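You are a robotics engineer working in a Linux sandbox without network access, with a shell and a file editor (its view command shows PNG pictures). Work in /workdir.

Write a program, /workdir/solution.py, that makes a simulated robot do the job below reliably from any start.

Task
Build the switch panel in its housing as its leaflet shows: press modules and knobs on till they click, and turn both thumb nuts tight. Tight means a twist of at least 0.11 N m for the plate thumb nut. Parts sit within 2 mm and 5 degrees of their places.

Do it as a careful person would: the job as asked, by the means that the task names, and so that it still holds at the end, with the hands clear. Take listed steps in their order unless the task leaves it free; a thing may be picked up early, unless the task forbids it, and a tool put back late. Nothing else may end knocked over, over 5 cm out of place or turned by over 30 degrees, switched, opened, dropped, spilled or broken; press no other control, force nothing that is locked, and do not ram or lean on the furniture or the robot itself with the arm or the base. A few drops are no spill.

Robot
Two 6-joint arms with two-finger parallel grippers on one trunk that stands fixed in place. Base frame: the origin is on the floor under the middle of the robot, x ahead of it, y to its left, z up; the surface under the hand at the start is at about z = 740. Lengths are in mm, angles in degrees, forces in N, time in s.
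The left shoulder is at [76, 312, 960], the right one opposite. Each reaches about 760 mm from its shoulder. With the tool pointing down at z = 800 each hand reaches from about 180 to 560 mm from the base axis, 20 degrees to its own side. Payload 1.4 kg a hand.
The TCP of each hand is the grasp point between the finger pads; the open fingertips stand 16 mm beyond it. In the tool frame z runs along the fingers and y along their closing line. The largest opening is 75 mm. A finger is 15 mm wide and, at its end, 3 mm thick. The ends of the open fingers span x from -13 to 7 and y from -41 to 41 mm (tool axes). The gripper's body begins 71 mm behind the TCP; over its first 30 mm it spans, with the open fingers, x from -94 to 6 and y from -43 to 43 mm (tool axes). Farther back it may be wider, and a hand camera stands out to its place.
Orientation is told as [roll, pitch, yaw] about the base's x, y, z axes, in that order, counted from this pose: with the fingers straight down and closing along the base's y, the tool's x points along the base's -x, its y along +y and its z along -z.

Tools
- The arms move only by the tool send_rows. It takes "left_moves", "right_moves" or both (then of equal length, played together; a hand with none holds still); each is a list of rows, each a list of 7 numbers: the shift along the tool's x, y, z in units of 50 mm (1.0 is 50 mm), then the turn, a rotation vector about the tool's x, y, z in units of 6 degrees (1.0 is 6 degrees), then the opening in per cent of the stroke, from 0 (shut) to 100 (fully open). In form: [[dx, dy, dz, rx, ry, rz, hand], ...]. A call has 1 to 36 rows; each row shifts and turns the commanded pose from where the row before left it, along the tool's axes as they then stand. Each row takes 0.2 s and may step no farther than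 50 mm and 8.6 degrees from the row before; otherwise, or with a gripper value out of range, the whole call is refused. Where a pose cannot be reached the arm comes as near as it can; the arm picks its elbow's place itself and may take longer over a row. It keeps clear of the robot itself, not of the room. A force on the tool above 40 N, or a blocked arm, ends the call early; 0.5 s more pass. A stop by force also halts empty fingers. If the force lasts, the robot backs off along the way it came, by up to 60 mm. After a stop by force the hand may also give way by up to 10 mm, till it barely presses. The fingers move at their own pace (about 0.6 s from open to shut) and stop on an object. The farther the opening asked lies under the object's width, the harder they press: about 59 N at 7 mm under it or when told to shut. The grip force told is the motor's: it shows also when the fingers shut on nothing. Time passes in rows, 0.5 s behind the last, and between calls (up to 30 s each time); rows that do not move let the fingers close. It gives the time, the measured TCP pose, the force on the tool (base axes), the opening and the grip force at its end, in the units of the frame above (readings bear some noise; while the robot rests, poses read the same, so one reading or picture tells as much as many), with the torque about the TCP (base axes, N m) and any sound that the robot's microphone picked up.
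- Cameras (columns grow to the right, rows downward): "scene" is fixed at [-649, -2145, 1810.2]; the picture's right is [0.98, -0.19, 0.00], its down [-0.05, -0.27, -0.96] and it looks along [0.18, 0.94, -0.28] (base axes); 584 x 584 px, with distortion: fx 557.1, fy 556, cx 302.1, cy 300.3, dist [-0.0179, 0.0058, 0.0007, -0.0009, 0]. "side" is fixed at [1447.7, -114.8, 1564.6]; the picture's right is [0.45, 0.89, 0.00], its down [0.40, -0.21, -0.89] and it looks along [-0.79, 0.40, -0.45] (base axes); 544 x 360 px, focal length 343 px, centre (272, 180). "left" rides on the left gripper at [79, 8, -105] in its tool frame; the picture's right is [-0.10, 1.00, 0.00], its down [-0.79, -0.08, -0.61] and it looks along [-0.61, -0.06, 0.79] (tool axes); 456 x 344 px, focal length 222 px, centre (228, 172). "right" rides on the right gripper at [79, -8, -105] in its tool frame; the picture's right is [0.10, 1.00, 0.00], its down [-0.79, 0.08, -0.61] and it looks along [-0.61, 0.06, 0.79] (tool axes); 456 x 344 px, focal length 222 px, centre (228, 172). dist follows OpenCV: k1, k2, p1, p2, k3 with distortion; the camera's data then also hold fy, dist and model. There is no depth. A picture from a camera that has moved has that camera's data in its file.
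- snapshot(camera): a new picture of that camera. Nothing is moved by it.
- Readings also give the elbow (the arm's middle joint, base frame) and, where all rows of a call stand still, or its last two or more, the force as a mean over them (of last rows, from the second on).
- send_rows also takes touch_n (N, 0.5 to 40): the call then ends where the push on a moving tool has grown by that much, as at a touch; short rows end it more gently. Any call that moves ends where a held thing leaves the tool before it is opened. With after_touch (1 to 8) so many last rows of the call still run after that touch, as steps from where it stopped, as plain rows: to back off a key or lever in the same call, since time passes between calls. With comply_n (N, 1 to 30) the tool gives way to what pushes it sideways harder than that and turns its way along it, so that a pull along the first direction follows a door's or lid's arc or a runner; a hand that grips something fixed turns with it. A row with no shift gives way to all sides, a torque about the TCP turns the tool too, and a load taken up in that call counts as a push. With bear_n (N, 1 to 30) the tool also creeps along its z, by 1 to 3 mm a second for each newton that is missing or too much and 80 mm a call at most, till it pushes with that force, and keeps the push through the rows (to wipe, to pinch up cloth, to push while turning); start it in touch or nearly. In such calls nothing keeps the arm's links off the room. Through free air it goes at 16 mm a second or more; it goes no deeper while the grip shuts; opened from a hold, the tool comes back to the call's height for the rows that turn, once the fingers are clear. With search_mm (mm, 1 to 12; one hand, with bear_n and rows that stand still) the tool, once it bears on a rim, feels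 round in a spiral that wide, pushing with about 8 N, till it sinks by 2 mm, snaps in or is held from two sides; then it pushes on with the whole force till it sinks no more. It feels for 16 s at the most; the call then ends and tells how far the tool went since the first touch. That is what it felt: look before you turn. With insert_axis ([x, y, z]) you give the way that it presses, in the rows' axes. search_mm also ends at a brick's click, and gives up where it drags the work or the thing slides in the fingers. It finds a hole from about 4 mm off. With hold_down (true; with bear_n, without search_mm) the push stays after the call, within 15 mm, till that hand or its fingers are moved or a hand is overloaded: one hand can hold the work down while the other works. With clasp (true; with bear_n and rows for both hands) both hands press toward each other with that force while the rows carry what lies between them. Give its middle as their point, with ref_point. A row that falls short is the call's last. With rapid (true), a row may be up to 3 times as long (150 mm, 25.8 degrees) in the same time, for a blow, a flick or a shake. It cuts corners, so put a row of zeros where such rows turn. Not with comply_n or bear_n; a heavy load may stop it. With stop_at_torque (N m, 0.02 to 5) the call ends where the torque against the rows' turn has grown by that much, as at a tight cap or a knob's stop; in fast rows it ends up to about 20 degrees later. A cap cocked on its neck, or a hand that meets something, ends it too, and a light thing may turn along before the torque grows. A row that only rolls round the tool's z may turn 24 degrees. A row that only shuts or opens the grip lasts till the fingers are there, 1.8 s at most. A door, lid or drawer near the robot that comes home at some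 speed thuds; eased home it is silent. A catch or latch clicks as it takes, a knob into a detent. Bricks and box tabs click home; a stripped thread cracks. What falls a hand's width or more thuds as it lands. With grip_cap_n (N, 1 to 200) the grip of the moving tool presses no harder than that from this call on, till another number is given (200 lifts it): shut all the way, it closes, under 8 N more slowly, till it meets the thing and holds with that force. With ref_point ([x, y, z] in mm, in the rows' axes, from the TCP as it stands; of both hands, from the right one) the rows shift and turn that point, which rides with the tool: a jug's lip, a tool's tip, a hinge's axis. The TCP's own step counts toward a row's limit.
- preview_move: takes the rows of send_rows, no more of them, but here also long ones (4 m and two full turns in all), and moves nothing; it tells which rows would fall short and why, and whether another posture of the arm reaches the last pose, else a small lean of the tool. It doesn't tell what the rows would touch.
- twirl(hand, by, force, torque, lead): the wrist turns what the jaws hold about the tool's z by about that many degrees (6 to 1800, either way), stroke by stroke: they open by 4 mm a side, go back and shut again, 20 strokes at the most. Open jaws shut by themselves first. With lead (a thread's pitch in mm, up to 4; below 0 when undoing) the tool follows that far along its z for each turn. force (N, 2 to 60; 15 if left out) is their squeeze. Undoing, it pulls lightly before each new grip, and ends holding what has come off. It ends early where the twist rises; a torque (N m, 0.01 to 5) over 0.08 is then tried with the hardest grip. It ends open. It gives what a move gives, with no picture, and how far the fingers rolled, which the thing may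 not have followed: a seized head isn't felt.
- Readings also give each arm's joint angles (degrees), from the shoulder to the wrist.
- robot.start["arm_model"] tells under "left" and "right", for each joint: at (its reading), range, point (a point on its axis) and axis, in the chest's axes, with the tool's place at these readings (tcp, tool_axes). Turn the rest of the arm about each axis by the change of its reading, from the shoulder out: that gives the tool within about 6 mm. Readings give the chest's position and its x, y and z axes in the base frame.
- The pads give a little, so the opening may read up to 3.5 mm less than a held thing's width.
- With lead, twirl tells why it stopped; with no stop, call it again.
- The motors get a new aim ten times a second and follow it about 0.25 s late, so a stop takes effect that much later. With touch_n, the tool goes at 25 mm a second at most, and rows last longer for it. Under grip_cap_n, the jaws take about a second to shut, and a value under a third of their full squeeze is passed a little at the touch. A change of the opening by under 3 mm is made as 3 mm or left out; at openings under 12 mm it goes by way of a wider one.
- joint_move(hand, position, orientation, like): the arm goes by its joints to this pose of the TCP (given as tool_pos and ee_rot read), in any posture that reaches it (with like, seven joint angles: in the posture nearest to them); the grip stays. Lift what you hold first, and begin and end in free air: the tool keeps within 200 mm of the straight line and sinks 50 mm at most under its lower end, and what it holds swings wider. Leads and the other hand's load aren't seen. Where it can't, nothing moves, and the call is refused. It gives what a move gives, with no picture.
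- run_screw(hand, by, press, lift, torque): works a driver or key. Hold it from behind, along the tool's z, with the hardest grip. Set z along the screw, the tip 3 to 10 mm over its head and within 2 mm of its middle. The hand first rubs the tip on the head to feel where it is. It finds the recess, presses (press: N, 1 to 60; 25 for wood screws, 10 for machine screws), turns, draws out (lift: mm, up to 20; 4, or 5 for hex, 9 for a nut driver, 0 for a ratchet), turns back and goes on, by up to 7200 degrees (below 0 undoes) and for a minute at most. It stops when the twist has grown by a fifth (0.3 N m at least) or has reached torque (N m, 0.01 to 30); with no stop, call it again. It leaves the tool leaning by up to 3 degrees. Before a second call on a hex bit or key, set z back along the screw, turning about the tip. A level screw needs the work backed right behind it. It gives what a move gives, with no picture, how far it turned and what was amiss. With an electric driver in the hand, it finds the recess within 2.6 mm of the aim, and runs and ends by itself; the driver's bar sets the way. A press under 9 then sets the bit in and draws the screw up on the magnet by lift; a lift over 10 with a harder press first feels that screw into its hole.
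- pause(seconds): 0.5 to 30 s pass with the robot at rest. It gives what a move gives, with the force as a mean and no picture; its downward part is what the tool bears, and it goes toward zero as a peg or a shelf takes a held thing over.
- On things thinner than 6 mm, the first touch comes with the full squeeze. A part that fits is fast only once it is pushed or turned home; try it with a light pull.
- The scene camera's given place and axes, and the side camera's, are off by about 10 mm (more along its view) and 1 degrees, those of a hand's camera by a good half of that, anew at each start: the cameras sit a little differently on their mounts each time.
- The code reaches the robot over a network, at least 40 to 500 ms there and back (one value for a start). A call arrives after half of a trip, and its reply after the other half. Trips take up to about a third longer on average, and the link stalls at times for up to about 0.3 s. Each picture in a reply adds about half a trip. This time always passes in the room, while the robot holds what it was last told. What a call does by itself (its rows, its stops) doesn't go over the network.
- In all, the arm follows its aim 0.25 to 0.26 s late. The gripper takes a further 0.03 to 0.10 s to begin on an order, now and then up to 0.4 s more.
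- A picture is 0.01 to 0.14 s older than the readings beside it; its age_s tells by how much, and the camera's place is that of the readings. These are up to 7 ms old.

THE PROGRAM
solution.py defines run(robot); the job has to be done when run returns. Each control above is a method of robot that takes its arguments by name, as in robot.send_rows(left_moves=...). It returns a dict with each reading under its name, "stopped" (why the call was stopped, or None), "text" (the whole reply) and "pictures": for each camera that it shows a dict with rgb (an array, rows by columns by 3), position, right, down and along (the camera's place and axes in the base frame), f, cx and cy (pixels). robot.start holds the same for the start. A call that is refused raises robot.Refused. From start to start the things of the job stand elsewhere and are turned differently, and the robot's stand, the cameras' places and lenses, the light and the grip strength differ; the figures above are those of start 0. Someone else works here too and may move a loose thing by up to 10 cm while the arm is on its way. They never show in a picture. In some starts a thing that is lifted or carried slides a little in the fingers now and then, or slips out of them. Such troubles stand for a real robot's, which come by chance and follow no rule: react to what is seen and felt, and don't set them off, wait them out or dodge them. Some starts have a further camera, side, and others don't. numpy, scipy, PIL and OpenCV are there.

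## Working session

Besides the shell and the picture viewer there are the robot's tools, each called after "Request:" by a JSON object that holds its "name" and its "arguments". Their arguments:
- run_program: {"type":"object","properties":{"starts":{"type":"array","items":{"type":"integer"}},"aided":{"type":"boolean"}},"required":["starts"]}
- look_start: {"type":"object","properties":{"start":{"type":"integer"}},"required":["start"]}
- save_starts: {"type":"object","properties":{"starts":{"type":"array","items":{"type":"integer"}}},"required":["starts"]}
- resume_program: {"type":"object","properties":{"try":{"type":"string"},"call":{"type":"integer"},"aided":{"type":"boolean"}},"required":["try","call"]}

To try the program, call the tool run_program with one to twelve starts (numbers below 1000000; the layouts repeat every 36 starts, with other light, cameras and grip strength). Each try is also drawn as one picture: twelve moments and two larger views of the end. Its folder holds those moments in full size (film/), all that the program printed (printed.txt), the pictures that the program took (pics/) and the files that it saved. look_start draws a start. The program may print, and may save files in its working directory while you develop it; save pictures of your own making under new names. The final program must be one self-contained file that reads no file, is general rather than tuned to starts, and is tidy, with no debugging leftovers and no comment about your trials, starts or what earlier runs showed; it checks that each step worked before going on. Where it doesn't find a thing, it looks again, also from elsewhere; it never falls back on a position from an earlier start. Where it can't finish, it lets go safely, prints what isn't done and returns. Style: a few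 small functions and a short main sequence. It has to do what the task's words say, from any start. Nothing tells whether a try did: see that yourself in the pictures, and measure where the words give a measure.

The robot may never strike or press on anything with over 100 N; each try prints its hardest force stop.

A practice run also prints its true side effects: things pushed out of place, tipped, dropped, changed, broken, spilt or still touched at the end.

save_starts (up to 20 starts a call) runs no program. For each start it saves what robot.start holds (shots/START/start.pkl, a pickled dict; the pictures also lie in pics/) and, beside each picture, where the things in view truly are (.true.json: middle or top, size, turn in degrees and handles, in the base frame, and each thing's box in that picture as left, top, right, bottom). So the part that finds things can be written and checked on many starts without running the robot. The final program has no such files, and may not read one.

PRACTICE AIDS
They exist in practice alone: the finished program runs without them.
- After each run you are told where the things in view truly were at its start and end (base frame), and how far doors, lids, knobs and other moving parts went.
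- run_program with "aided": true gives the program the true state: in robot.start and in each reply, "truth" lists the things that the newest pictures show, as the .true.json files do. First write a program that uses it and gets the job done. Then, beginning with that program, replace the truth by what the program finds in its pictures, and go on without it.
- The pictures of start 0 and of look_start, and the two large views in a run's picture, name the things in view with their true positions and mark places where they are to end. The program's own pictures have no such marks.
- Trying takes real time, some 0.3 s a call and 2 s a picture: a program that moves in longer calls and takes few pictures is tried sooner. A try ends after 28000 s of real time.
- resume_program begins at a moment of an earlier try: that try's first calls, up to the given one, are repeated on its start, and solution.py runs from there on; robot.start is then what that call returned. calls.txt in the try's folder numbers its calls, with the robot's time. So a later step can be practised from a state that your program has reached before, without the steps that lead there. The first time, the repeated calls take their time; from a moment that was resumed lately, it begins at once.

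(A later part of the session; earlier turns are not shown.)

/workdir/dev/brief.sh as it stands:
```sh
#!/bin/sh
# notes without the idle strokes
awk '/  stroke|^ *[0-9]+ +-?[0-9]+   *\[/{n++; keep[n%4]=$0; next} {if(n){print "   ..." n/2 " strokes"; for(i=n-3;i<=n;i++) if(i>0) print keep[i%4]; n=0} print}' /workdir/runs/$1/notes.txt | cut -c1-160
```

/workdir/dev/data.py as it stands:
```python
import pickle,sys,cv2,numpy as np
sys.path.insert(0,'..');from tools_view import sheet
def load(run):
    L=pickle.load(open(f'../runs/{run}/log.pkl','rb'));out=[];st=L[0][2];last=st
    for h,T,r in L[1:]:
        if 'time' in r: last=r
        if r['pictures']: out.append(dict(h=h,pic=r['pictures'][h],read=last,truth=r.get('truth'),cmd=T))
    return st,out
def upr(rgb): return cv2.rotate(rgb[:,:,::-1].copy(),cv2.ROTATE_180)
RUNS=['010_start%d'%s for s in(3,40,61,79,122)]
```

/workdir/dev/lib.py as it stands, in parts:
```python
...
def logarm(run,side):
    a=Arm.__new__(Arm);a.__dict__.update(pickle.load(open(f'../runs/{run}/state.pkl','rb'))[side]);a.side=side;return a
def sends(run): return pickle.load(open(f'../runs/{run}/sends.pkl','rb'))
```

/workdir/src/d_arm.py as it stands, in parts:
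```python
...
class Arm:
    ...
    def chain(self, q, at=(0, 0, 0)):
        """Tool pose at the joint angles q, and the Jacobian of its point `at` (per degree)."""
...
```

Request:
{"name": "run_program", "arguments": {"starts": [1015,1016,1018,1019,1020,1021,1022,1023,1024,1026,1027,1028]}}

```text
start 1015: the program ran to its end; ended at 477 s after 296 calls; force stops 0; side effects: none; picture: runs/033_start1015/film.png
truly, at the start (base frame, mm): brass cover plate middle [590.0, -185.0, 760.0], turned -90.0 degrees; black dimmer module middle [543.0, 224.0, 764.0], turned -87.0 degrees; white switch module middle [369.0, 218.0, 760.0], turned -100.0 degrees; blue dimmer module middle [383.0, 112.0, 764.0], turned -76.0 degrees; red switch module middle [695.0, 259.0, 760.0], turned -73.0 degrees; yellow dimmer module middle [470.0, 172.0, 764.0], turned -129.0 degrees; green switch module middle [584.0, 169.0, 760.0], turned -81.0 degrees; plate thumb nut middle [421.0, -18.0, 755.0], turned -81.0 degrees; plate thumb nut middle [425.0, -58.0, 755.0], turned -90.0 degrees; black dimmer knob middle [425.0, -110.0, 756.0], turned -90.0 degrees; blue dimmer knob middle [425.0, -162.0, 756.0], turned -90.0 degrees; yellow dimmer knob middle [431.0, -226.0, 756.0], turned -82.0 degrees; water pipe leaflet middle [420.0, 696.0, 873.0], turned 180.0 degrees
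truly, at the end (base frame, mm): brass cover plate middle [590.0, -185.0, 760.0], turned -90.0 degrees; black dimmer module middle [594.0, 61.0, 783.0], turned -90.0 degrees; white switch module middle [594.0, 30.0, 779.0], turned -90.0 degrees; blue dimmer module middle [594.0, -1.0, 783.0], turned -90.0 degrees; red switch module middle [526.0, 61.0, 779.0], turned -90.0 degrees; yellow dimmer module middle [526.0, 30.0, 783.0], turned -90.0 degrees; green switch module middle [526.0, -1.0, 779.0], turned -90.0 degrees; plate thumb nut middle [421.0, -18.0, 755.0], turned -81.0 degrees; plate thumb nut middle [425.0, -58.0, 755.0], turned -90.0 degrees; black dimmer knob middle [425.0, -110.0, 756.0], turned -90.0 degrees; blue dimmer knob middle [425.0, -162.0, 756.0], turned -90.0 degrees; yellow dimmer knob middle [431.0, -226.0, 756.0], turned -82.0 degrees; copper lock lever middle [415.0, -530.0, 757.0], turned -90.0 degrees; black lock lever middle [470.0, -530.0, 757.0], turned -90.0 degrees; brass lock lever middle [525.0, -530.0, 757.0], turned -90.0 degrees; dead bolt middle [600.0, -506.0, 748.0], turned -90.0 degrees

start 1016: the program ran to its end; ended at 483 s after 273 calls; force stops 0; side effects: none; picture: runs/033_start1016/film.png
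truly, at the start (base frame, mm): brass cover plate middle [590.0, -185.0, 760.0], turned -90.0 degrees; black dimmer module middle [603.0, 240.0, 764.0], turned -61.0 degrees; white switch module middle [389.0, 275.0, 760.0], turned -108.0 degrees; blue dimmer module middle [459.0, 118.0, 764.0], turned -62.0 degrees; red switch module middle [630.0, 336.0, 760.0], turned -112.0 degrees; yellow dimmer module middle [562.0, 153.0, 764.0], turned -105.0 degrees; green switch module middle [453.0, 209.0, 760.0], turned -100.0 degrees; plate thumb nut middle [427.0, -20.0, 755.0], turned -90.0 degrees; plate thumb nut middle [433.0, -66.0, 755.0], turned -93.0 degrees; black dimmer knob middle [425.0, -110.0, 756.0], turned -90.0 degrees; blue dimmer knob middle [420.0, -175.0, 756.0], turned -92.0 degrees; yellow dimmer knob middle [425.0, -214.0, 756.0], turned -90.0 degrees; water pipe leaflet middle [420.0, 696.0, 873.0], turned 180.0 degrees
truly, at the end (base frame, mm): brass cover plate middle [590.0, -185.0, 760.0], turned -90.0 degrees; black dimmer module middle [594.0, 61.0, 783.0], turned -89.0 degrees; white switch module middle [594.0, 30.0, 779.0], turned -90.0 degrees; blue dimmer module middle [594.0, -1.0, 783.0], turned -91.0 degrees; red switch module middle [526.0, 61.0, 779.0], turned -90.0 degrees; yellow dimmer module middle [526.0, 30.0, 783.0], turned -90.0 degrees; green switch module middle [526.0, -1.0, 779.0], turned -89.0 degrees; plate thumb nut middle [427.0, -20.0, 755.0], turned -90.0 degrees; plate thumb nut middle [433.0, -66.0, 755.0], turned -93.0 degrees; black dimmer knob middle [425.0, -110.0, 756.0], turned -90.0 degrees; blue dimmer knob middle [420.0, -175.0, 756.0], turned -92.0 degrees; yellow dimmer knob middle [425.0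, -214.0, 756.0], turned -90.0 degrees; copper lock lever middle [415.0, -530.0, 757.0], turned -90.0 degrees; black lock lever middle [470.0, -530.0, 757.0], turned -90.0 degrees; brass lock lever middle [525.0, -530.0, 757.0], turned -90.0 degrees; dead bolt middle [600.0, -506.0, 748.0], turned -90.0 degrees

start 1018: the program ran to its end; ended at 405 s after 232 calls; force stops 0; side effects: none; picture: runs/033_start1018/film.png
truly, at the start (base frame, mm): brass cover plate middle [590.0, -185.0, 760.0], turned -90.0 degrees; black dimmer module middle [597.0, 219.0, 764.0], turned -78.0 degrees; white switch module middle [481.0, 294.0, 760.0], turned -65.0 degrees; blue dimmer module middle [401.0, 112.0, 764.0], turned -60.0 degrees; red switch module middle [554.0, 325.0, 760.0], turned -93.0 degrees; yellow dimmer module middle [516.0, 145.0, 764.0], turned -65.0 degrees; green switch module middle [489.0, 210.0, 760.0], turned -72.0 degrees; plate thumb nut middle [425.0, -6.0, 755.0], turned -90.0 degrees; plate thumb nut middle [421.0, -43.0, 755.0], turned -91.0 degrees; black dimmer knob middle [423.0, -94.0, 756.0], turned -87.0 degrees; blue dimmer knob middle [420.0, -147.0, 756.0], turned -87.0 degrees; yellow dimmer knob middle [425.0, -214.0, 756.0], turned -90.0 degrees; water pipe leaflet middle [420.0, 696.0, 873.0], turned 180.0 degrees
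truly, at the end (base frame, mm): brass cover plate middle [590.0, -185.0, 760.0], turned -90.0 degrees; black dimmer module middle [594.0, 61.0, 783.0], turned -90.0 degrees; white switch module middle [594.0, 30.0, 779.0], turned -90.0 degrees; blue dimmer module middle [594.0, -1.0, 783.0], turned -90.0 degrees; red switch module middle [526.0, 61.0, 779.0], turned -90.0 degrees; yellow dimmer module middle [526.0, 30.0, 783.0], turned -90.0 degrees; green switch module middle [526.0, -1.0, 779.0], turned -90.0 degrees; plate thumb nut middle [425.0, -6.0, 755.0], turned -90.0 degrees; plate thumb nut middle [421.0, -43.0, 755.0], turned -91.0 degrees; black dimmer knob middle [423.0, -94.0, 756.0], turned -87.0 degrees; blue dimmer knob middle [420.0, -147.0, 756.0], turned -87.0 degrees; yellow dimmer knob middle [425.0, -214.0, 756.0], turned -90.0 degrees; copper lock lever middle [415.0, -530.0, 757.0], turned -90.0 degrees; black lock lever middle [470.0, -530.0, 757.0], turned -90.0 degrees; brass lock lever middle [525.0, -530.0, 757.0], turned -90.0 degrees; dead bolt middle [600.0, -506.0, 748.0], turned -90.0 degrees

start 1019: the program ran to its end; ended at 410 s after 253 calls; force stops 0; side effects: none; picture: runs/033_start1019/film.png
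truly, at the start (base frame, mm): brass cover plate middle [590.0, -135.0, 760.0], turned -90.0 degrees; black dimmer module middle [539.0, 268.0, 764.0], turned -100.0 degrees; white switch module middle [522.0, 207.0, 760.0], turned -67.0 degrees; blue dimmer module middle [398.0, 190.0, 764.0], turned -118.0 degrees; red switch module middle [693.0, 336.0, 760.0], turned -65.0 degrees; yellow dimmer module middle [437.0, 108.0, 764.0], turned -121.0 degrees; green switch module middle [464.0, 317.0, 760.0], turned -68.0 degrees; plate thumb nut middle [425.0, 44.0, 755.0], turned -90.0 degrees; plate thumb nut middle [423.0, -19.0, 755.0], turned -83.0 degrees; black dimmer knob middle [425.0, -60.0, 756.0], turned -90.0 degrees; blue dimmer knob middle [425.0, -112.0, 756.0], turned -90.0 degrees; yellow dimmer knob middle [425.0, -164.0, 756.0], turned -90.0 degrees
truly, at the end (base frame, mm): brass cover plate middle [590.0, -135.0, 760.0], turned -90.0 degrees; black dimmer module middle [594.0, 111.0, 783.0], turned -90.0 degrees; white switch module middle [594.0, 80.0, 779.0], turned -90.0 degrees; blue dimmer module middle [594.0, 49.0, 783.0], turned -90.0 degrees; red switch module middle [526.0, 111.0, 779.0], turned -90.0 degrees; yellow dimmer module middle [526.0, 80.0, 783.0], turned -90.0 degrees; green switch module middle [526.0, 49.0, 779.0], turned -90.0 degrees; plate thumb nut middle [425.0, 44.0, 755.0], turned -90.0 degrees; plate thumb nut middle [423.0, -19.0, 755.0], turned -83.0 degrees; black dimmer knob middle [425.0, -60.0, 756.0], turned -90.0 degrees; blue dimmer knob middle [425.0, -112.0, 756.0], turned -90.0 degrees; yellow dimmer knob middle [425.0, -164.0, 756.0], turned -90.0 degrees; copper lock lever middle [415.0,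 -480.0, 757.0], turned -90.0 degrees; black lock lever middle [470.0, -480.0, 757.0], turned -90.0 degrees; brass lock lever middle [525.0, -480.0, 757.0], turned -90.0 degrees; dead bolt middle [600.0, -456.0, 748.0], turned -90.0 degrees

start 1020: the program ran to its end; ended at 416 s after 238 calls; force stops 0; side effects: none; picture: runs/033_start1020/film.png
truly, at the start (base frame, mm): brass cover plate middle [590.0, -185.0, 760.0], turned -90.0 degrees; black dimmer module middle [549.0, 231.0, 764.0], turned -81.0 degrees; white switch module middle [360.0, 277.0, 760.0], turned -84.0 degrees; blue dimmer module middle [452.0, 144.0, 764.0], turned -59.0 degrees; red switch module middle [488.0, 322.0, 760.0], turned -111.0 degrees; yellow dimmer module middle [632.0, 195.0, 764.0], turned -60.0 degrees; green switch module middle [412.0, 227.0, 760.0], turned -98.0 degrees; plate thumb nut middle [425.0, -20.0, 755.0], turned -90.0 degrees; plate thumb nut middle [433.0, -71.0, 755.0], turned -97.0 degrees; black dimmer knob middle [425.0, -110.0, 756.0], turned -90.0 degrees; blue dimmer knob middle [425.0, -161.0, 756.0], turned -85.0 degrees; yellow dimmer knob middle [425.0, -214.0, 756.0], turned -90.0 degrees
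truly, at the end (base frame, mm): brass cover plate middle [590.0, -185.0, 760.0], turned -90.0 degrees; black dimmer module middle [594.0, 61.0, 783.0], turned -90.0 degrees; white switch module middle [594.0, 30.0, 779.0], turned -90.0 degrees; blue dimmer module middle [594.0, -1.0, 783.0], turned -90.0 degrees; red switch module middle [526.0, 61.0, 779.0], turned -90.0 degrees; yellow dimmer module middle [526.0, 30.0, 783.0], turned -90.0 degrees; green switch module middle [526.0, -1.0, 779.0], turned -90.0 degrees; plate thumb nut middle [425.0, -20.0, 755.0], turned -90.0 degrees; plate thumb nut middle [433.0, -71.0, 755.0], turned -97.0 degrees; black dimmer knob middle [425.0, -110.0, 756.0], turned -90.0 degrees; blue dimmer knob middle [425.0, -161.0, 756.0], turned -85.0 degrees; yellow dimmer knob middle [425.0, -214.0, 756.0], turned -90.0 degrees; copper lock lever middle [415.0, -530.0, 757.0], turned -90.0 degrees; black lock lever middle [470.0, -530.0, 757.0], turned -90.0 degrees; brass lock lever middle [525.0, -530.0, 757.0], turned -90.0 degrees; dead bolt middle [600.0, -506.0, 748.0], turned -90.0 degrees

start 1021: the program ran to its end; ended at 412 s after 240 calls; force stops 0; side effects: none; picture: runs/033_start1021/film.png
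truly, at the start (base frame, mm): brass cover plate middle [590.0, -185.0, 760.0], turned -90.0 degrees; black dimmer module middle [637.0, 257.0, 764.0], turned -100.0 degrees; white switch module middle [417.0, 324.0, 760.0], turned -128.0 degrees; blue dimmer module middle [442.0, 154.0, 764.0], turned -110.0 degrees; red switch module middle [539.0, 314.0, 760.0], turned -56.0 degrees; yellow dimmer module middle [614.0, 168.0, 764.0], turned -92.0 degrees; green switch module middle [355.0, 164.0, 760.0], turned -69.0 degrees; plate thumb nut middle [424.0, -7.0, 755.0], turned -106.0 degrees; plate thumb nut middle [425.0, -58.0, 755.0], turned -90.0 degrees; black dimmer knob middle [425.0, -110.0, 756.0], turned -90.0 degrees; blue dimmer knob middle [425.0, -162.0, 756.0], turned -90.0 degrees; yellow dimmer knob middle [425.0, -214.0, 756.0], turned -90.0 degrees
truly, at the end (base frame, mm): brass cover plate middle [590.0, -185.0, 760.0], turned -90.0 degrees; black dimmer module middle [594.0, 61.0, 783.0], turned -90.0 degrees; white switch module middle [594.0, 30.0, 779.0], turned -90.0 degrees; blue dimmer module middle [594.0, -1.0, 783.0], turned -90.0 degrees; red switch module middle [526.0, 61.0, 779.0], turned -90.0 degrees; yellow dimmer module middle [526.0, 30.0, 783.0], turned -90.0 degrees; green switch module middle [526.0, -1.0, 779.0], turned -90.0 degrees; plate thumb nut middle [424.0, -7.0, 755.0], turned -106.0 degrees; plate thumb nut middle [425.0, -58.0, 755.0], turned -90.0 degrees; black dimmer knob middle [425.0, -110.0, 756.0], turned -90.0 degrees; blue dimmer knob middle [425.0, -162.0, 756.0], turned -90.0 degrees; yellow dimmer knob middle [425.0, -214.0, 756.0], turned -90.0 degrees; copper lock lever middle [415.0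, -530.0, 757.0], turned -90.0 degrees; black lock lever middle [470.0, -530.0, 757.0], turned -90.0 degrees; brass lock lever middle [525.0, -530.0, 757.0], turned -90.0 degrees; dead bolt middle [600.0, -506.0, 748.0], turned -90.0 degrees

start 1022: the program ran to its end; ended at 496 s after 274 calls; force stops 0; side effects: none; picture: runs/033_start1022/film.png
truly, at the start (base frame, mm): brass cover plate middle [590.0, -185.0, 760.0], turned -90.0 degrees; black dimmer module middle [658.0, 244.0, 764.0], turned -61.0 degrees; white switch module middle [444.0, 314.0, 760.0], turned -62.0 degrees; blue dimmer module middle [451.0, 171.0, 764.0], turned -125.0 degrees; red switch module middle [647.0, 328.0, 760.0], turned -124.0 degrees; yellow dimmer module middle [582.0, 165.0, 764.0], turned -103.0 degrees; green switch module middle [428.0, 238.0, 760.0], turned -62.0 degrees; plate thumb nut middle [418.0, -24.0, 755.0], turned -90.0 degrees; plate thumb nut middle [424.0, -72.0, 755.0], turned -88.0 degrees; black dimmer knob middle [425.0, -110.0, 756.0], turned -90.0 degrees; blue dimmer knob middle [425.0, -162.0, 756.0], turned -90.0 degrees; yellow dimmer knob middle [425.0, -214.0, 756.0], turned -90.0 degrees; water pipe leaflet middle [420.0, 696.0, 873.0], turned 180.0 degrees
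truly, at the end (base frame, mm): brass cover plate middle [590.0, -185.0, 760.0], turned -90.0 degrees; black dimmer module middle [594.0, 60.0, 783.0], turned -90.0 degrees; white switch module middle [594.0, 30.0, 779.0], turned -90.0 degrees; blue dimmer module middle [594.0, -1.0, 783.0], turned -90.0 degrees; red switch module middle [526.0, 61.0, 779.0], turned -90.0 degrees; yellow dimmer module middle [526.0, 30.0, 783.0], turned -90.0 degrees; green switch module middle [526.0, -1.0, 779.0], turned -90.0 degrees; plate thumb nut middle [418.0, -24.0, 755.0], turned -90.0 degrees; plate thumb nut middle [424.0, -72.0, 755.0], turned -88.0 degrees; black dimmer knob middle [425.0, -110.0, 756.0], turned -90.0 degrees; blue dimmer knob middle [425.0, -162.0, 756.0], turned -90.0 degrees; yellow dimmer knob middle [425.0, -214.0, 756.0], turned -90.0 degrees; copper lock lever middle [415.0, -530.0, 757.0], turned -90.0 degrees; black lock lever middle [470.0, -530.0, 757.0], turned -90.0 degrees; brass lock lever middle [525.0, -530.0, 757.0], turned -90.0 degrees; dead bolt middle [600.0, -506.0, 748.0], turned -90.0 degrees

start 1023: the program ran to its end; ended at 392 s after 236 calls; force stops 0; side effects: none; picture: runs/033_start1023/film.png
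truly, at the start (base frame, mm): brass cover plate middle [590.0, -185.0, 760.0], turned -90.0 degrees; black dimmer module middle [573.0, 235.0, 764.0], turned -108.0 degrees; white switch module middle [480.0, 179.0, 760.0], turned -62.0 degrees; blue dimmer module middle [394.0, 148.0, 764.0], turned -93.0 degrees; red switch module middle [527.0, 334.0, 760.0], turned -67.0 degrees; yellow dimmer module middle [603.0, 163.0, 764.0], turned -96.0 degrees; green switch module middle [492.0, 275.0, 760.0], turned -102.0 degrees; plate thumb nut middle [434.0, -21.0, 755.0], turned -88.0 degrees; plate thumb nut middle [425.0, -58.0, 755.0], turned -90.0 degrees; black dimmer knob middle [425.0, -110.0, 756.0], turned -90.0 degrees; blue dimmer knob middle [425.0, -162.0, 756.0], turned -90.0 degrees; yellow dimmer knob middle [425.0, -214.0, 756.0], turned -90.0 degrees; copper lock lever middle [415.0, -530.0, 757.0], turned -90.0 degrees; black lock lever middle [470.0, -530.0, 757.0], turned -90.0 degrees; water pipe leaflet middle [420.0, 696.0, 873.0], turned -180.0 degrees; brass lock lever middle [525.0, -530.0, 757.0], turned -90.0 degrees
truly, at the end (base frame, mm): brass cover plate middle [590.0, -185.0, 760.0], turned -90.0 degrees; black dimmer module middle [594.0, 61.0, 783.0], turned -90.0 degrees; white switch module middle [594.0, 30.0, 779.0], turned -90.0 degrees; blue dimmer module middle [594.0, -1.0, 783.0], turned -90.0 degrees; red switch module middle [526.0, 61.0, 779.0], turned -89.0 degrees; yellow dimmer module middle [526.0, 30.0, 783.0], turned -90.0 degrees; green switch module middle [526.0, -1.0, 779.0], turned -90.0 degrees; plate thumb nut middle [434.0, -21.0, 755.0], turned -88.0 degrees; plate thumb nut middle [425.0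, -58.0, 755.0], turned -90.0 degrees; black dimmer knob middle [425.0, -110.0, 756.0], turned -90.0 degrees; blue dimmer knob middle [425.0, -162.0, 756.0], turned -90.0 degrees; yellow dimmer knob middle [425.0, -214.0, 756.0], turned -90.0 degrees; copper lock lever middle [415.0, -530.0, 757.0], turned -90.0 degrees; black lock lever middle [470.0, -530.0, 757.0], turned -90.0 degrees; brass lock lever middle [525.0, -530.0, 757.0], turned -90.0 degrees; dead bolt middle [600.0, -505.0, 748.0], turned -90.0 degrees

start 1024: the program ran to its end; ended at 475 s after 238 calls; force stops 0; side effects: none; picture: runs/033_start1024/film.png
truly, at the start (base frame, mm): brass cover plate middle [590.0, -185.0, 760.0], turned -90.0 degrees; black dimmer module middle [635.0, 266.0, 764.0], turned -102.0 degrees; white switch module middle [461.0, 319.0, 760.0], turned -116.0 degrees; blue dimmer module middle [369.0, 105.0, 764.0], turned -92.0 degrees; red switch module middle [551.0, 275.0, 760.0], turned -79.0 degrees; yellow dimmer module middle [571.0, 178.0, 764.0], turned -89.0 degrees; green switch module middle [403.0, 153.0, 760.0], turned -83.0 degrees; plate thumb nut middle [425.0, -6.0, 755.0], turned -90.0 degrees; plate thumb nut middle [414.0, -53.0, 755.0], turned -93.0 degrees; black dimmer knob middle [425.0, -110.0, 756.0], turned -90.0 degrees; blue dimmer knob middle [425.0, -162.0, 756.0], turned -90.0 degrees; yellow dimmer knob middle [423.0, -228.0, 756.0], turned -85.0 degrees
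truly, at the end (base frame, mm): brass cover plate middle [590.0, -185.0, 760.0], turned -90.0 degrees; black dimmer module middle [594.0, 61.0, 783.0], turned -90.0 degrees; white switch module middle [594.0, 30.0, 779.0], turned -90.0 degrees; blue dimmer module middle [594.0, -1.0, 783.0], turned -90.0 degrees; red switch module middle [526.0, 61.0, 779.0], turned -90.0 degrees; yellow dimmer module middle [526.0, 30.0, 783.0], turned -90.0 degrees; green switch module middle [526.0, -1.0, 779.0], turned -89.0 degrees; plate thumb nut middle [425.0, -6.0, 755.0], turned -90.0 degrees; plate thumb nut middle [414.0, -53.0, 755.0], turned -93.0 degrees; black dimmer knob middle [425.0, -110.0, 756.0], turned -90.0 degrees; blue dimmer knob middle [425.0, -162.0, 756.0], turned -90.0 degrees; yellow dimmer knob middle [423.0, -228.0, 756.0], turned -85.0 degrees; copper lock lever middle [415.0, -530.0, 757.0], turned -90.0 degrees; black lock lever middle [470.0, -530.0, 757.0], turned -90.0 degrees; brass lock lever middle [525.0, -530.0, 757.0], turned -90.0 degrees; dead bolt middle [600.0, -505.0, 748.0], turned -90.0 degrees

start 1026: the program ran to its end; ended at 472 s after 279 calls; force stops 0; side effects: none; picture: runs/033_start1026/film.png
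truly, at the start (base frame, mm): brass cover plate middle [590.0, -185.0, 760.0], turned -90.0 degrees; black dimmer module middle [645.0, 132.0, 764.0], turned -120.0 degrees; white switch module middle [397.0, 209.0, 760.0], turned -65.0 degrees; blue dimmer module middle [373.0, 119.0, 764.0], turned -107.0 degrees; red switch module middle [639.0, 315.0, 760.0], turned -107.0 degrees; yellow dimmer module middle [469.0, 158.0, 764.0], turned -79.0 degrees; green switch module middle [563.0, 219.0, 760.0], turned -82.0 degrees; plate thumb nut middle [425.0, -6.0, 755.0], turned -90.0 degrees; plate thumb nut middle [427.0, -71.0, 755.0], turned -87.0 degrees; black dimmer knob middle [425.0, -110.0, 756.0], turned -90.0 degrees; blue dimmer knob middle [425.0, -162.0, 756.0], turned -90.0 degrees; yellow dimmer knob middle [425.0, -214.0, 756.0], turned -90.0 degrees
truly, at the end (base frame, mm): brass cover plate middle [590.0, -185.0, 760.0], turned -90.0 degrees; black dimmer module middle [594.0, 61.0, 783.0], turned -90.0 degrees; white switch module middle [594.0, 29.0, 779.0], turned -90.0 degrees; blue dimmer module middle [594.0, -1.0, 783.0], turned -89.0 degrees; red switch module middle [526.0, 61.0, 779.0], turned -90.0 degrees; yellow dimmer module middle [526.0, 30.0, 783.0], turned -90.0 degrees; green switch module middle [526.0, -1.0, 779.0], turned -90.0 degrees; plate thumb nut middle [425.0, -6.0, 755.0], turned -90.0 degrees; plate thumb nut middle [427.0, -71.0, 755.0], turned -87.0 degrees; black dimmer knob middle [425.0, -110.0, 756.0], turned -90.0 degrees; blue dimmer knob middle [425.0, -162.0, 756.0], turned -90.0 degrees; yellow dimmer knob middle [425.0, -214.0, 756.0], turned -90.0 degrees; copper lock lever middle [415.0,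 -530.0, 757.0], turned -90.0 degrees; black lock lever middle [470.0, -530.0, 757.0], turned -90.0 degrees; brass lock lever middle [525.0, -530.0, 757.0], turned -90.0 degrees; dead bolt middle [600.0, -506.0, 748.0], turned -90.0 degrees

start 1027: the program ran to its end; ended at 375 s after 226 calls; force stops 0; side effects: none; picture: runs/033_start1027/film.png
truly, at the start (base frame, mm): brass cover plate middle [590.0, -135.0, 760.0], turned -90.0 degrees; black dimmer module middle [640.0, 315.0, 764.0], turned -89.0 degrees; white switch module middle [362.0, 238.0, 760.0], turned -85.0 degrees; blue dimmer module middle [427.0, 139.0, 764.0], turned -58.0 degrees; red switch module middle [567.0, 372.0, 760.0], turned -83.0 degrees; yellow dimmer module middle [659.0, 206.0, 764.0], turned -112.0 degrees; green switch module middle [488.0, 313.0, 760.0], turned -69.0 degrees; plate thumb nut middle [423.0, 28.0, 755.0], turned -99.0 degrees; plate thumb nut middle [425.0, -8.0, 755.0], turned -90.0 degrees; black dimmer knob middle [425.0, -60.0, 756.0], turned -90.0 degrees; blue dimmer knob middle [425.0, -111.0, 756.0], turned -92.0 degrees; yellow dimmer knob middle [425.0, -164.0, 756.0], turned -90.0 degrees
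truly, at the end (base frame, mm): brass cover plate middle [590.0, -135.0, 760.0], turned -90.0 degrees; black dimmer module middle [594.0, 111.0, 783.0], turned -90.0 degrees; white switch module middle [594.0, 80.0, 779.0], turned -90.0 degrees; blue dimmer module middle [594.0, 49.0, 783.0], turned -90.0 degrees; red switch module middle [526.0, 111.0, 779.0], turned -90.0 degrees; yellow dimmer module middle [526.0, 80.0, 783.0], turned -90.0 degrees; green switch module middle [526.0, 49.0, 779.0], turned -90.0 degrees; plate thumb nut middle [423.0, 28.0, 755.0], turned -99.0 degrees; plate thumb nut middle [425.0, -8.0, 755.0], turned -90.0 degrees; black dimmer knob middle [425.0, -60.0, 756.0], turned -90.0 degrees; blue dimmer knob middle [425.0, -111.0, 756.0], turned -92.0 degrees; yellow dimmer knob middle [425.0, -164.0, 756.0], turned -90.0 degrees; copper lock lever middle [415.0, -480.0, 757.0], turned -90.0 degrees; black lock lever middle [470.0, -480.0, 757.0], turned -90.0 degrees; brass lock lever middle [525.0, -480.0, 757.0], turned -90.0 degrees; dead bolt middle [600.0, -456.0, 748.0], turned -90.0 degrees

start 1028: the program ran to its end; ended at 461 s after 261 calls; force stops 0; side effects: none; picture: runs/033_start1028/film.png
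truly, at the start (base frame, mm): brass cover plate middle [590.0, -185.0, 760.0], turned -90.0 degrees; black dimmer module middle [540.0, 241.0, 764.0], turned -101.0 degrees; white switch module middle [388.0, 283.0, 760.0], turned -97.0 degrees; blue dimmer module middle [432.0, 152.0, 764.0], turned -64.0 degrees; red switch module middle [489.0, 296.0, 760.0], turned -102.0 degrees; yellow dimmer module middle [516.0, 167.0, 764.0], turned -112.0 degrees; green switch module middle [556.0, 295.0, 760.0], turned -84.0 degrees; plate thumb nut middle [432.0, -21.0, 755.0], turned -87.0 degrees; plate thumb nut middle [425.0, -58.0, 755.0], turned -90.0 degrees; black dimmer knob middle [425.0, -110.0, 756.0], turned -90.0 degrees; blue dimmer knob middle [425.0, -162.0, 756.0], turned -90.0 degrees; yellow dimmer knob middle [425.0, -214.0, 756.0], turned -90.0 degrees; water pipe leaflet middle [420.0, 696.0, 873.0], turned -180.0 degrees
truly, at the end (base frame, mm): brass cover plate middle [590.0, -185.0, 760.0], turned -90.0 degrees; black dimmer module middle [594.0, 61.0, 783.0], turned -90.0 degrees; white switch module middle [594.0, 30.0, 779.0], turned -90.0 degrees; blue dimmer module middle [594.0, -1.0, 783.0], turned -90.0 degrees; red switch module middle [526.0, 61.0, 779.0], turned -90.0 degrees; yellow dimmer module middle [526.0, 30.0, 783.0], turned -90.0 degrees; green switch module middle [526.0, -1.0, 779.0], turned -90.0 degrees; plate thumb nut middle [432.0, -21.0, 755.0], turned -87.0 degrees; plate thumb nut middle [425.0, -58.0, 755.0], turned -90.0 degrees; black dimmer knob middle [425.0, -110.0, 756.0], turned -90.0 degrees; blue dimmer knob middle [425.0, -162.0, 756.0], turned -90.0 degrees; yellow dimmer knob middle [425.0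, -214.0, 756.0], turned -90.0 degrees; copper lock lever middle [415.0, -530.0, 757.0], turned -90.0 degrees; black lock lever middle [470.0, -530.0, 757.0], turned -90.0 degrees; brass lock lever middle [525.0, -530.0, 757.0], turned -90.0 degrees; dead bolt middle [600.0, -505.0, 748.0], turned -90.0 degrees
```

```bash
cd /workdir; python dev/odd.py 033 8
```

```text
033_start1015 t=467
033_start1016 t=472
033_start1018 t=395
033_start1019 t=401
033_start1020 t=406
     107 v19 blue module measure 0.52 [0.3, 0.1, -0.1, 0.0, -0.2, -0.0]
033_start1021 t=402
033_start1022 t=485
033_start1023 t=382
033_start1024 t=463
033_start1026 t=462
033_start1027 t=366
033_start1028 t=451
     342 v39 yellow module measure 0.82 [-1.9, 0.2, 0.4, -0.0, 0.1, -0.1]
```

```bash
cd /workdir; for s in 1009 1012 1033; do echo "#### $s"; sh dev/brief.sh 031_start$s | sed -n '/== cover plate/,$p' | grep -v ' spot \| settle \| down \|  press \|heard\|0.5 strokes\|rehearse\|survey\|shut' | awk '/=====/{n++} n<=3 || (/peck|settled|axis|=====/)' | sed 's/ \[[^]]*\] \(0\.[0-9]*\) \[[^]]*\] off/ \1 off/' | cut -c1-110 | head -90; done | grep -v landed | head -190
```

```text
#### 1009
 496  42 ===== cover plate
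 553  48 measure 0.80 [0.1 -0.5 0.4 -0.4 0. 0. ] off [-4.2 -8.2 18.9 -1.4 1.7 -0.3]
 563  49 measure 0.80 [-0. 0. 0. 0. 0. -0.] off [2.3 1.2 18.9 0.2 -0.6 0. ]
 571  49 settled 0.50 0.00 4 4 [1. 0.5 17.6 0. -0.4 0.1]
 574  49  stir 0 [-1. -1.1 -2.5 -0.3 0.1 0.1]
 576  49  stir 1 [-0.9 -1.1 -11.1 -0.6 0.4 0.1]
 587  49 pressed -0.58 [-0.2 -0.2 2. 0. -0.3 0.2] set()
 592  49 ===== thumb nut
 623  53 measure 0.97 0.69 off [-1.6 4.4 25.8 0.6 0.5 0.5]
 628  54 measure 0.97 0.70 off [4.7 0.5 12.9 -0.8 -0.8 -0.1]
 632  54 settled 0.00 0.00 1 2 [0.6 0.2 14.5 -1. -0.2 0.1]
 635  54  peck [-1.3 0.3 -6. -0.9 0.7 0.1]
 635  55 measure 1.00 0.70 off [-0.3 0.2 4.7 -0.9 0.7 0.1]
 635  55  axis 0.18 4.48
   ...25 strokes
1155  55  stroke 30 17.00 [-1.3 1.3 -2.5 0.5 0.2 0.2] [1.6 0.9 0.8] [0. -0.3 0.3]
1157  55   [1.7 1.1 1.5 1.4]
1179  55  stroke 30 17.00 [-1.1 0.7 -0.5 0.1 -0. 0.2] [1.6 0.9 0.7] [0. -0.3 0.4]
1180  55   [1.3 1.3 1.5 1.5]
1203  55  tight [1.3 1.3 1.5 1.5 2. 3.3 1.1 3.5]
1211  56 is_down 0.89 0.67 [1.4 -0.5 0.7 -0. -0.2 -0.1]
1211  56  axis 0.68 -0.50
1217  56 ===== thumb nut
1249  60 measure 0.94 0.82 off [-0.2 -0.6 28.4 -0.1 0.2 -0.1]
1253  61 measure 0.87 0.82 off [1.1 0.1 16.1 0.2 0.1 0. ]
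1256  61 settled 0.00 0.00 1 1 [1.8 0.1 16.7 0.1 -0.2 0.2]
1259  61  peck [0. 0. 0.4 0.1 0.5 0.2]
1259  62 measure 0.84 0.80 off [0.8 0.1 11.3 0.2 0.2 0.2]
1259  62  axis 0.04 11.79
1264  63 measure 0.75 0.84 off [-1.1 0.3 13.1 0.3 -0.2 0.1]
1264  63 settled -2.00 0.00 1 0 [-1.1 0.3 13.1 0.3 -0.2 0.1]
1267  63  peck [-3.6 0.2 -6. 0.3 0.6 0.1]
1267  64 measure 0.94 0.82 off [-2.2 0.4 6. 0.2 0.3 0.1]
1267  64  axis 0.55 4.69
   ...24 strokes
1806  64  stroke 30 16.60 [-0.3 -1.8 2.2 -0.4 0.4 0.3] [1.3 0.8 0.7] [-0.2 -0.3 -0.5]
1807  64   [1.2 1.1 1.6 1.3]
1835  64  stroke 30 16.60 [1. -1.7 3.8 -0.4 -0. 0.4] [1.3 0.8 0.6] [-0.2 -0.3 -0.5]
1836  64   [1. 1.3 1.3 2.1]
1861  64 STOP stopped in row 7 (right hand): the held thing left the tool; the commanded pose is now the measu
   ...1 strokes
1861  64  stroke 30 0.00 [10. -3.1 6.9 -0.1 -2. -1. ] [1.4 0.8 0.6] [-0.1 -0.3 -0.5]
1862  64   [2.1 2.7 0.9 4.1]
1876  64  tight [1. 1.3 1.3 2.1 2.7 0.9 4.1 4.2]
1884  65 is_down 0.91 0.77 [0.1 0.4 0.3 0.5 -0.3 -0.1]
1884  65  axis 0.20 0.18
1890  65 ===== yellow knob
1935  70 settled 0.00 0.00 2 2 [1. -0.1 14.8 -0.5 0.2 -0.1]
1938  70  peck [-1.1 0.2 -9. -0.5 1.2 -0.1]
1938  71  axis 0.62 2.29
1957  71 ===== blue knob
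1988  76 settled 0.00 0.00 2 0 [1.5 0.3 16.3 -0.1 -0.2 -0. ]
1991  76  peck [-0.5 0.3 -3.8 -0.1 0.6 -0. ]
1991  77  axis 0.29 8.04
2000  78 settled -2.00 0.00 1 2 [-1.4 0.1 14.9 -0.2 0.3 0.1]
2004  78  peck [-1.6 0.1 -4.2 -0.2 0.9 0.1]
2004  79  axis 0.04 8.43
2018  80 settled 2.00 0.00 4 2 [3.6 0.1 17.8 0.1 0.5 -0.2]
2021  80  peck [-1.1 0.1 -9.6 0.1 2.3 -0.3]
2021  81  axis 0.01 2.11
2040  81 ===== black knob
2079  86 settled 0.00 0.00 1 1 [1. -0.1 14.9 0.6 0.1 0.1]
2082  86  peck [-1.7 -0. -7.7 0.6 0.8 0.1]
2082  87  axis 0.01 2.81
#### 1012
 445  47 ===== cover plate
 501  53 measure 0.83 [-0.1 0.4 0.3 -0.2 -0. 0. ] off [-0.7 -6.1 19.4 -0.7 1. -0.1]
 507  54 measure 0.86 [0. 0. -0. -0. -0. -0.] off [2.3 1.5 20. 0.3 -0.1 0.5]
 517  54 settled 0.50 0.00 2 6 [1.3 1. 17.2 -0.1 0.5 0.3]
 519  54  stir 0 [0.4 0.2 -0.9 -0.4 0.9 0.3]
 522  54  stir 1 [0.5 0.3 -0.9 -0.3 0.9 0.3]
 524  54  stir 2 [-1.3 -1.3 -3. -0.7 1.3 0.3]
 526  54  stir 3 [-1.3 -1.3 -10.3 -0.7 1.4 0.2]
 536  54 pressed -1.53 [-1.1 -1.1 1.2 -0.1 -0.5 0.1] set()
 541  54 ===== thumb nut
 569  58 measure 0.97 0.70 off [-2.3 2.8 23.5 -0. 0. 0.3]
 577  59 measure 0.97 0.75 off [2.9 -0.2 16.4 -0.7 -0.2 -0.1]
 582  59 settled 0.00 0.00 4 3 [1.3 -0. 15.3 -0.6 0.4 -0.3]
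 585  59  peck [-2.5 0.5 -7.7 -0.4 1.8 -0.2]
 585  60 measure 0.94 0.77 off [-1.4 0.8 5. -0.4 1.4 -0.2]
 585  60  axis 0.67 4.18
   ...27 strokes
1163  60  stroke 30 16.70 [-1.7 1. -2.1 -0.5 0.4 0.5] [1.6 1. 0.3] [0.6 -0.3 0.6]
1164  60   [1.1 1.4 1.8 1.6]
1184  60  stroke 30 16.70 [-1. 0.1 -4. -0.7 0.1 0.7] [1.6 1. 0.3] [0.7 -0.3 0.6]
1185  60   [1.7 3.2 2.7 2.9]
1203  60  tight [1.6 1.7 3.2 2.7 2.9 1.4 3.7 3.7]
1210  61 is_down 0.82 0.77 [1.4 -0.2 -0. 0.1 0. -0.1]
1210  61  axis 0.32 -0.85
1216  61 ===== thumb nut
1238  65 measure 0.88 0.85 off [4.2 2.7 22.2 0.1 0.7 0.4]
1244  66 measure 0.87 0.84 off [0.6 -0.1 13.7 -0.5 0.1 -0.1]
1244  66 settled 0.00 0.00 2 0 [0.6 -0.1 13.7 -0.5 0.1 -0.1]
1247  66  peck [-2.3 -0. -8.4 -0.5 1.1 -0.1]
1247  67 measure 1.00 0.80 off [-1.8 -0.7 4.9 -0.4 0.7 -0.2]
1247  67  axis 0.77 3.83
   ...26 strokes
1809  67  stroke 30 17.90 [-2.7 2.5 -7.3 0.1 0.3 -0.1] [1.1 1. 0.2] [1.3 -0.6 1.6]
1811  67   [1.5 1.4 2. 2. ]
1835  67  stroke 30 17.10 [-3.4 3.1 -6.8 0.1 0.5 1.3] [1.1 1. 0.2] [1.3 -0.6 1.6]
1836  67   [1.7 1.4 1.9 3.8]
1859  67  tight [2. 1.7 1.4 1.9 3.8 2.3 3.3 4. ]
1866  68 is_down 0.96 0.77 [-0.1 0.5 -0.2 -0.2 -0.1 -0.1]
1866  68  axis 0.14 -0.18
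1872  68 ===== yellow knob
1910  73 settled 0.00 0.00 3 3 [1.4 0.3 15.6 0. -0.3 -0.1]
1913  73  peck [-2.6 0.3 -8.1 0. 1.2 -0.1]
1913  74  axis 0.34 3.64
1928  74 ===== blue knob
1956  79 settled 0.00 0.00 1 2 [0.6 0.2 14.6 -0. 0.2 0.3]
1958  79  peck [-0.7 0.3 -6.5 -0. 0.6 0.3]
1958  80  axis 0.16 6.27
1974  81 settled -2.00 0.00 6 2 [-1. 0.1 14. -0.2 -0.4 -0.1]
1976  81  peck [-3. 0.1 -4.5 -0.2 0.4 -0.1]
1976  82  axis 0.00 8.76
1992  83 settled 2.00 0.00 4 4 [2.7 0.1 15.9 -0.2 -0.6 0.2]
1994  83  peck [0. 0.1 -10.8 -0.2 0.7 0.2]
1994  84  axis 0.28 1.68
2011  84 ===== black knob
2044  89 settled 0.00 0.00 1 1 [1.7 -0.1 17.1 -0.1 -0.5 -0.3]
2046  89  peck [-1. 0.3 -9. -0.1 0.5 -0.3]
2046  90  axis 0.52 2.56
#### 1033
 404  50 ===== cover plate
 446  56 measure 0.77 [0.2 -0.2 -0. -0.4 -0.3 0.1] off [-1.7 -6.8 16.8 -1.2 1.5 0.2]
 456  57 measure 0.85 [0.2 -0.1 0.1 0.1 -0. -0. ] off [1.4 0.1 19.1 0.7 -0.2 -0. ]
 469  57 settled 0.50 0.00 6 8 [1.1 0.4 17.1 0.7 -0.2 -0. ]
 471  57  stir 0 [-1.5 -0.8 -10.9 0.3 0.6 0.2]
 480  57 pressed -5.54 [-0.2 1.2 -0.3 0.1 -0.7 0.1] set()
 485  57 ===== thumb nut
 515  61 measure 1.00 0.78 off [-4.4 2.6 22.3 0. 0.8 0.5]
 519  62 measure 0.84 0.71 off [1. 0.3 14.9 -0.5 0.1 -0.2]
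 519  62 settled 0.00 0.00 1 0 [1. 0.3 14.9 -0.5 0.1 -0.2]
 522  62  peck [-3.4 0. -6.2 -0.5 1.4 -0.2]
 522  63 measure 1.00 0.72 off [-2.6 -0.1 6. -0.4 1.2 -0.3]
 522  63  axis 0.31 4.45
   ...27 strokes
1035  63  stroke 30 17.70 [-1.3 -1.5 -1. -0.1 0.1 0. ] [1.5 0.8 1. ] [0. -0.4 0.3]
1036  63   [0.8 1.1 1.5 1.5]
1055  63  stroke 30 17.70 [-1.6 -0.8 -0.9 0.1 0.4 0.4] [1.5 0.8 0.9] [0. -0.4 0.4]
1056  63   [1.2 3. 4.2 2.3]
1069  63  tight [1.1 1.5 1.5 1.2 3. 4.2 2.3 4.4]
1076  64 is_down 0.95 0.78 [0.8 -0.5 1.3 -0.1 -0.2 0.4]
1076  64  axis 0.84 0.06
1081  64 ===== thumb nut
1105  69 measure 0.69 0.84 off [-2.6 6. 21. 0.7 0.7 0.5]
1110  70 measure 0.76 0.77 off [1. 2.5 17.3 -0.4 -0.1 -0.1]
1112  70 settled 0.00 0.00 2 1 [0.7 0. 13.6 -1.2 -0. -0.1]
1115  70  peck [-1.9 0. -4.9 -1.2 0.8 -0.1]
1115  71 measure 0.62 0.81 off [-0.2 2.4 6.2 -1.3 0.5 -0.1]
1115  71  axis 2.42 6.11
1117  72 measure 0.68 0.75 off [-1. -3.6 17.6 0.1 0. 0.2]
1122  72 settled -2.00 0.00 0 3 [-1.5 0.3 13. -0.2 0.2 0.3]
1124  72  peck [-5.2 0.3 -7.5 -0.2 1.3 0.3]
1124  73 measure 0.61 0.83 off [-3.4 0. 6. -0.1 1. 0.4]
1124  73  axis 0.22 4.76
   ...28 strokes
1657  73  stroke 30 16.70 [-0.7 -3.1 -1.7 -0.4 0. 0.8] [1.5 0.8 0.6] [-0.5 -0.3 -1. ]
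1658  73   [1.7 1.1 2.3 3.5]
1674  73  stroke 37 0.00 [-0.2 -10.5 8. 0.1 0.2 81.3] [1.4 0.8 0.6] [-0.6 -0.3 -1.1]
1676  73   [1.7 1.1 2.3 3.5]
1696  73 STOP stopped in row 7 (left hand): the held thing left the tool; the commanded pose is now the measur
   ...1 strokes
1696  73  stroke 44 0.00 [-1. -6.4 9.1 -1. -0.2 60.1] [1.4 0.8 0.5] [-0.6 -0.3 -1.2]
1697  73   [1.7 1.1 2.3 3.5]
1716  73  tight [1.3 1.8 1.9 1.7 1.1 2.3 3.5 5.7]
1723  74 is_down 0.95 0.83 [0.5 0.2 -0.3 -0.5 -0.1 0. ]
1723  74  axis 0.54 -0.38
1728  74 ===== yellow knob
1771  79 settled 0.00 0.00 3 5 [1.3 0.3 15.4 0.5 -0.3 -0. ]
1773  79  peck [-2. 0.3 -9.4 0.5 1. -0. ]
1773  80  axis 0.13 2.47
1790  80 ===== blue knob
1838  85 settled 0.00 0.00 3 7 [1.4 -0.1 15.1 -0.6 0.5 -0.6]
1840  85  peck [-0.6 -0.3 -9.5 -0.7 1.5 -0.7]
1840  86  axis 0.44 2.03
1858  86 ===== black knob
```

```bash
cd /workdir/dev; cat > s3.py <<'EOF'
from lib import *
np.set_printoptions(precision=1,suppress=True,linewidth=190)
r,side,t0,t1=sys.argv[1],sys.argv[2],float(sys.argv[3]),float(sys.argv[4])
a=logarm(r,side)
for s in sends(r):
    if s['side']==side and t0<=s['time']<=t1:
        aim=s['aims'][-1] if len(s['aims']) else s['a0']
        print('%6.1f n%d r%d w%4.1f'%(s['time'],len(s['aims']),s['rest'],s['width']),a.chain(s['q']+a.offset)[0][:3,3],'dq',s['q']-s['q0'],'lag',aim-s['q'],'hd',s['heading'],'c',s['centre'][1:4],'F',s['force'])
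EOF
python s3.py 031_start1012 right 1272 1296 | cut -c1-210; echo; python s3.py 031_start1012 right 1810 1880 | cut -c1-210; grep stroke ../runs/031_start1012/notes.txt | tail -27 | awk 'NR%3==0'
```

```text
1291  67  stroke 30 17.90 [-0.9 -1.4 -0.2 0.1 -0.1 0.1] [1.4 0.8 0.7] [-0.1 -0.3 -0. ]
1351  67  stroke 30 16.70 [-1.2 -0.4 -0. -0.2 -0.1 0.2] [1.5 0.8 0.7] [-0. -0.3 0. ]
1411  67  stroke 30 17.50 [-1.7 0.5 -2.4 0.1 -0.1 0.5] [1.5 0.8 0.7] [-0. -0.3 0. ]
1469  67  stroke 30 16.70 [-0.7 -2.1 -2. -0.2 -0.3 -0.5] [1.5 0.8 0.6] [-0. -0.3 0.1]
1529  67  stroke 30 17.90 [-1.3 0. -1.4 -0.4 -0.3 0.1] [1.4 0.8 0.5] [0. -0.3 0.3]
1601  67  stroke 30 17.10 [-2.8 3.1 -7.1 0.6 0.3 0.1] [1.2 0.9 0.2] [0.8 -0.5 1.1]
1680  67  stroke 30 17.10 [-3.5 4.1 -6.9 0.6 0.2 0.4] [1.2 0.9 0.4] [0.8 -0.5 0.8]
1758  67  stroke 30 17.50 [-3.9 4.4 -7.4 0.3 0.3 0.2] [1. 1. 0.3] [1.4 -0.6 1.5]
1835  67  stroke 30 17.10 [-3.4 3.1 -6.8 0.1 0.5 1.3] [1.1 1. 0.2] [1.3 -0.6 1.6]
```

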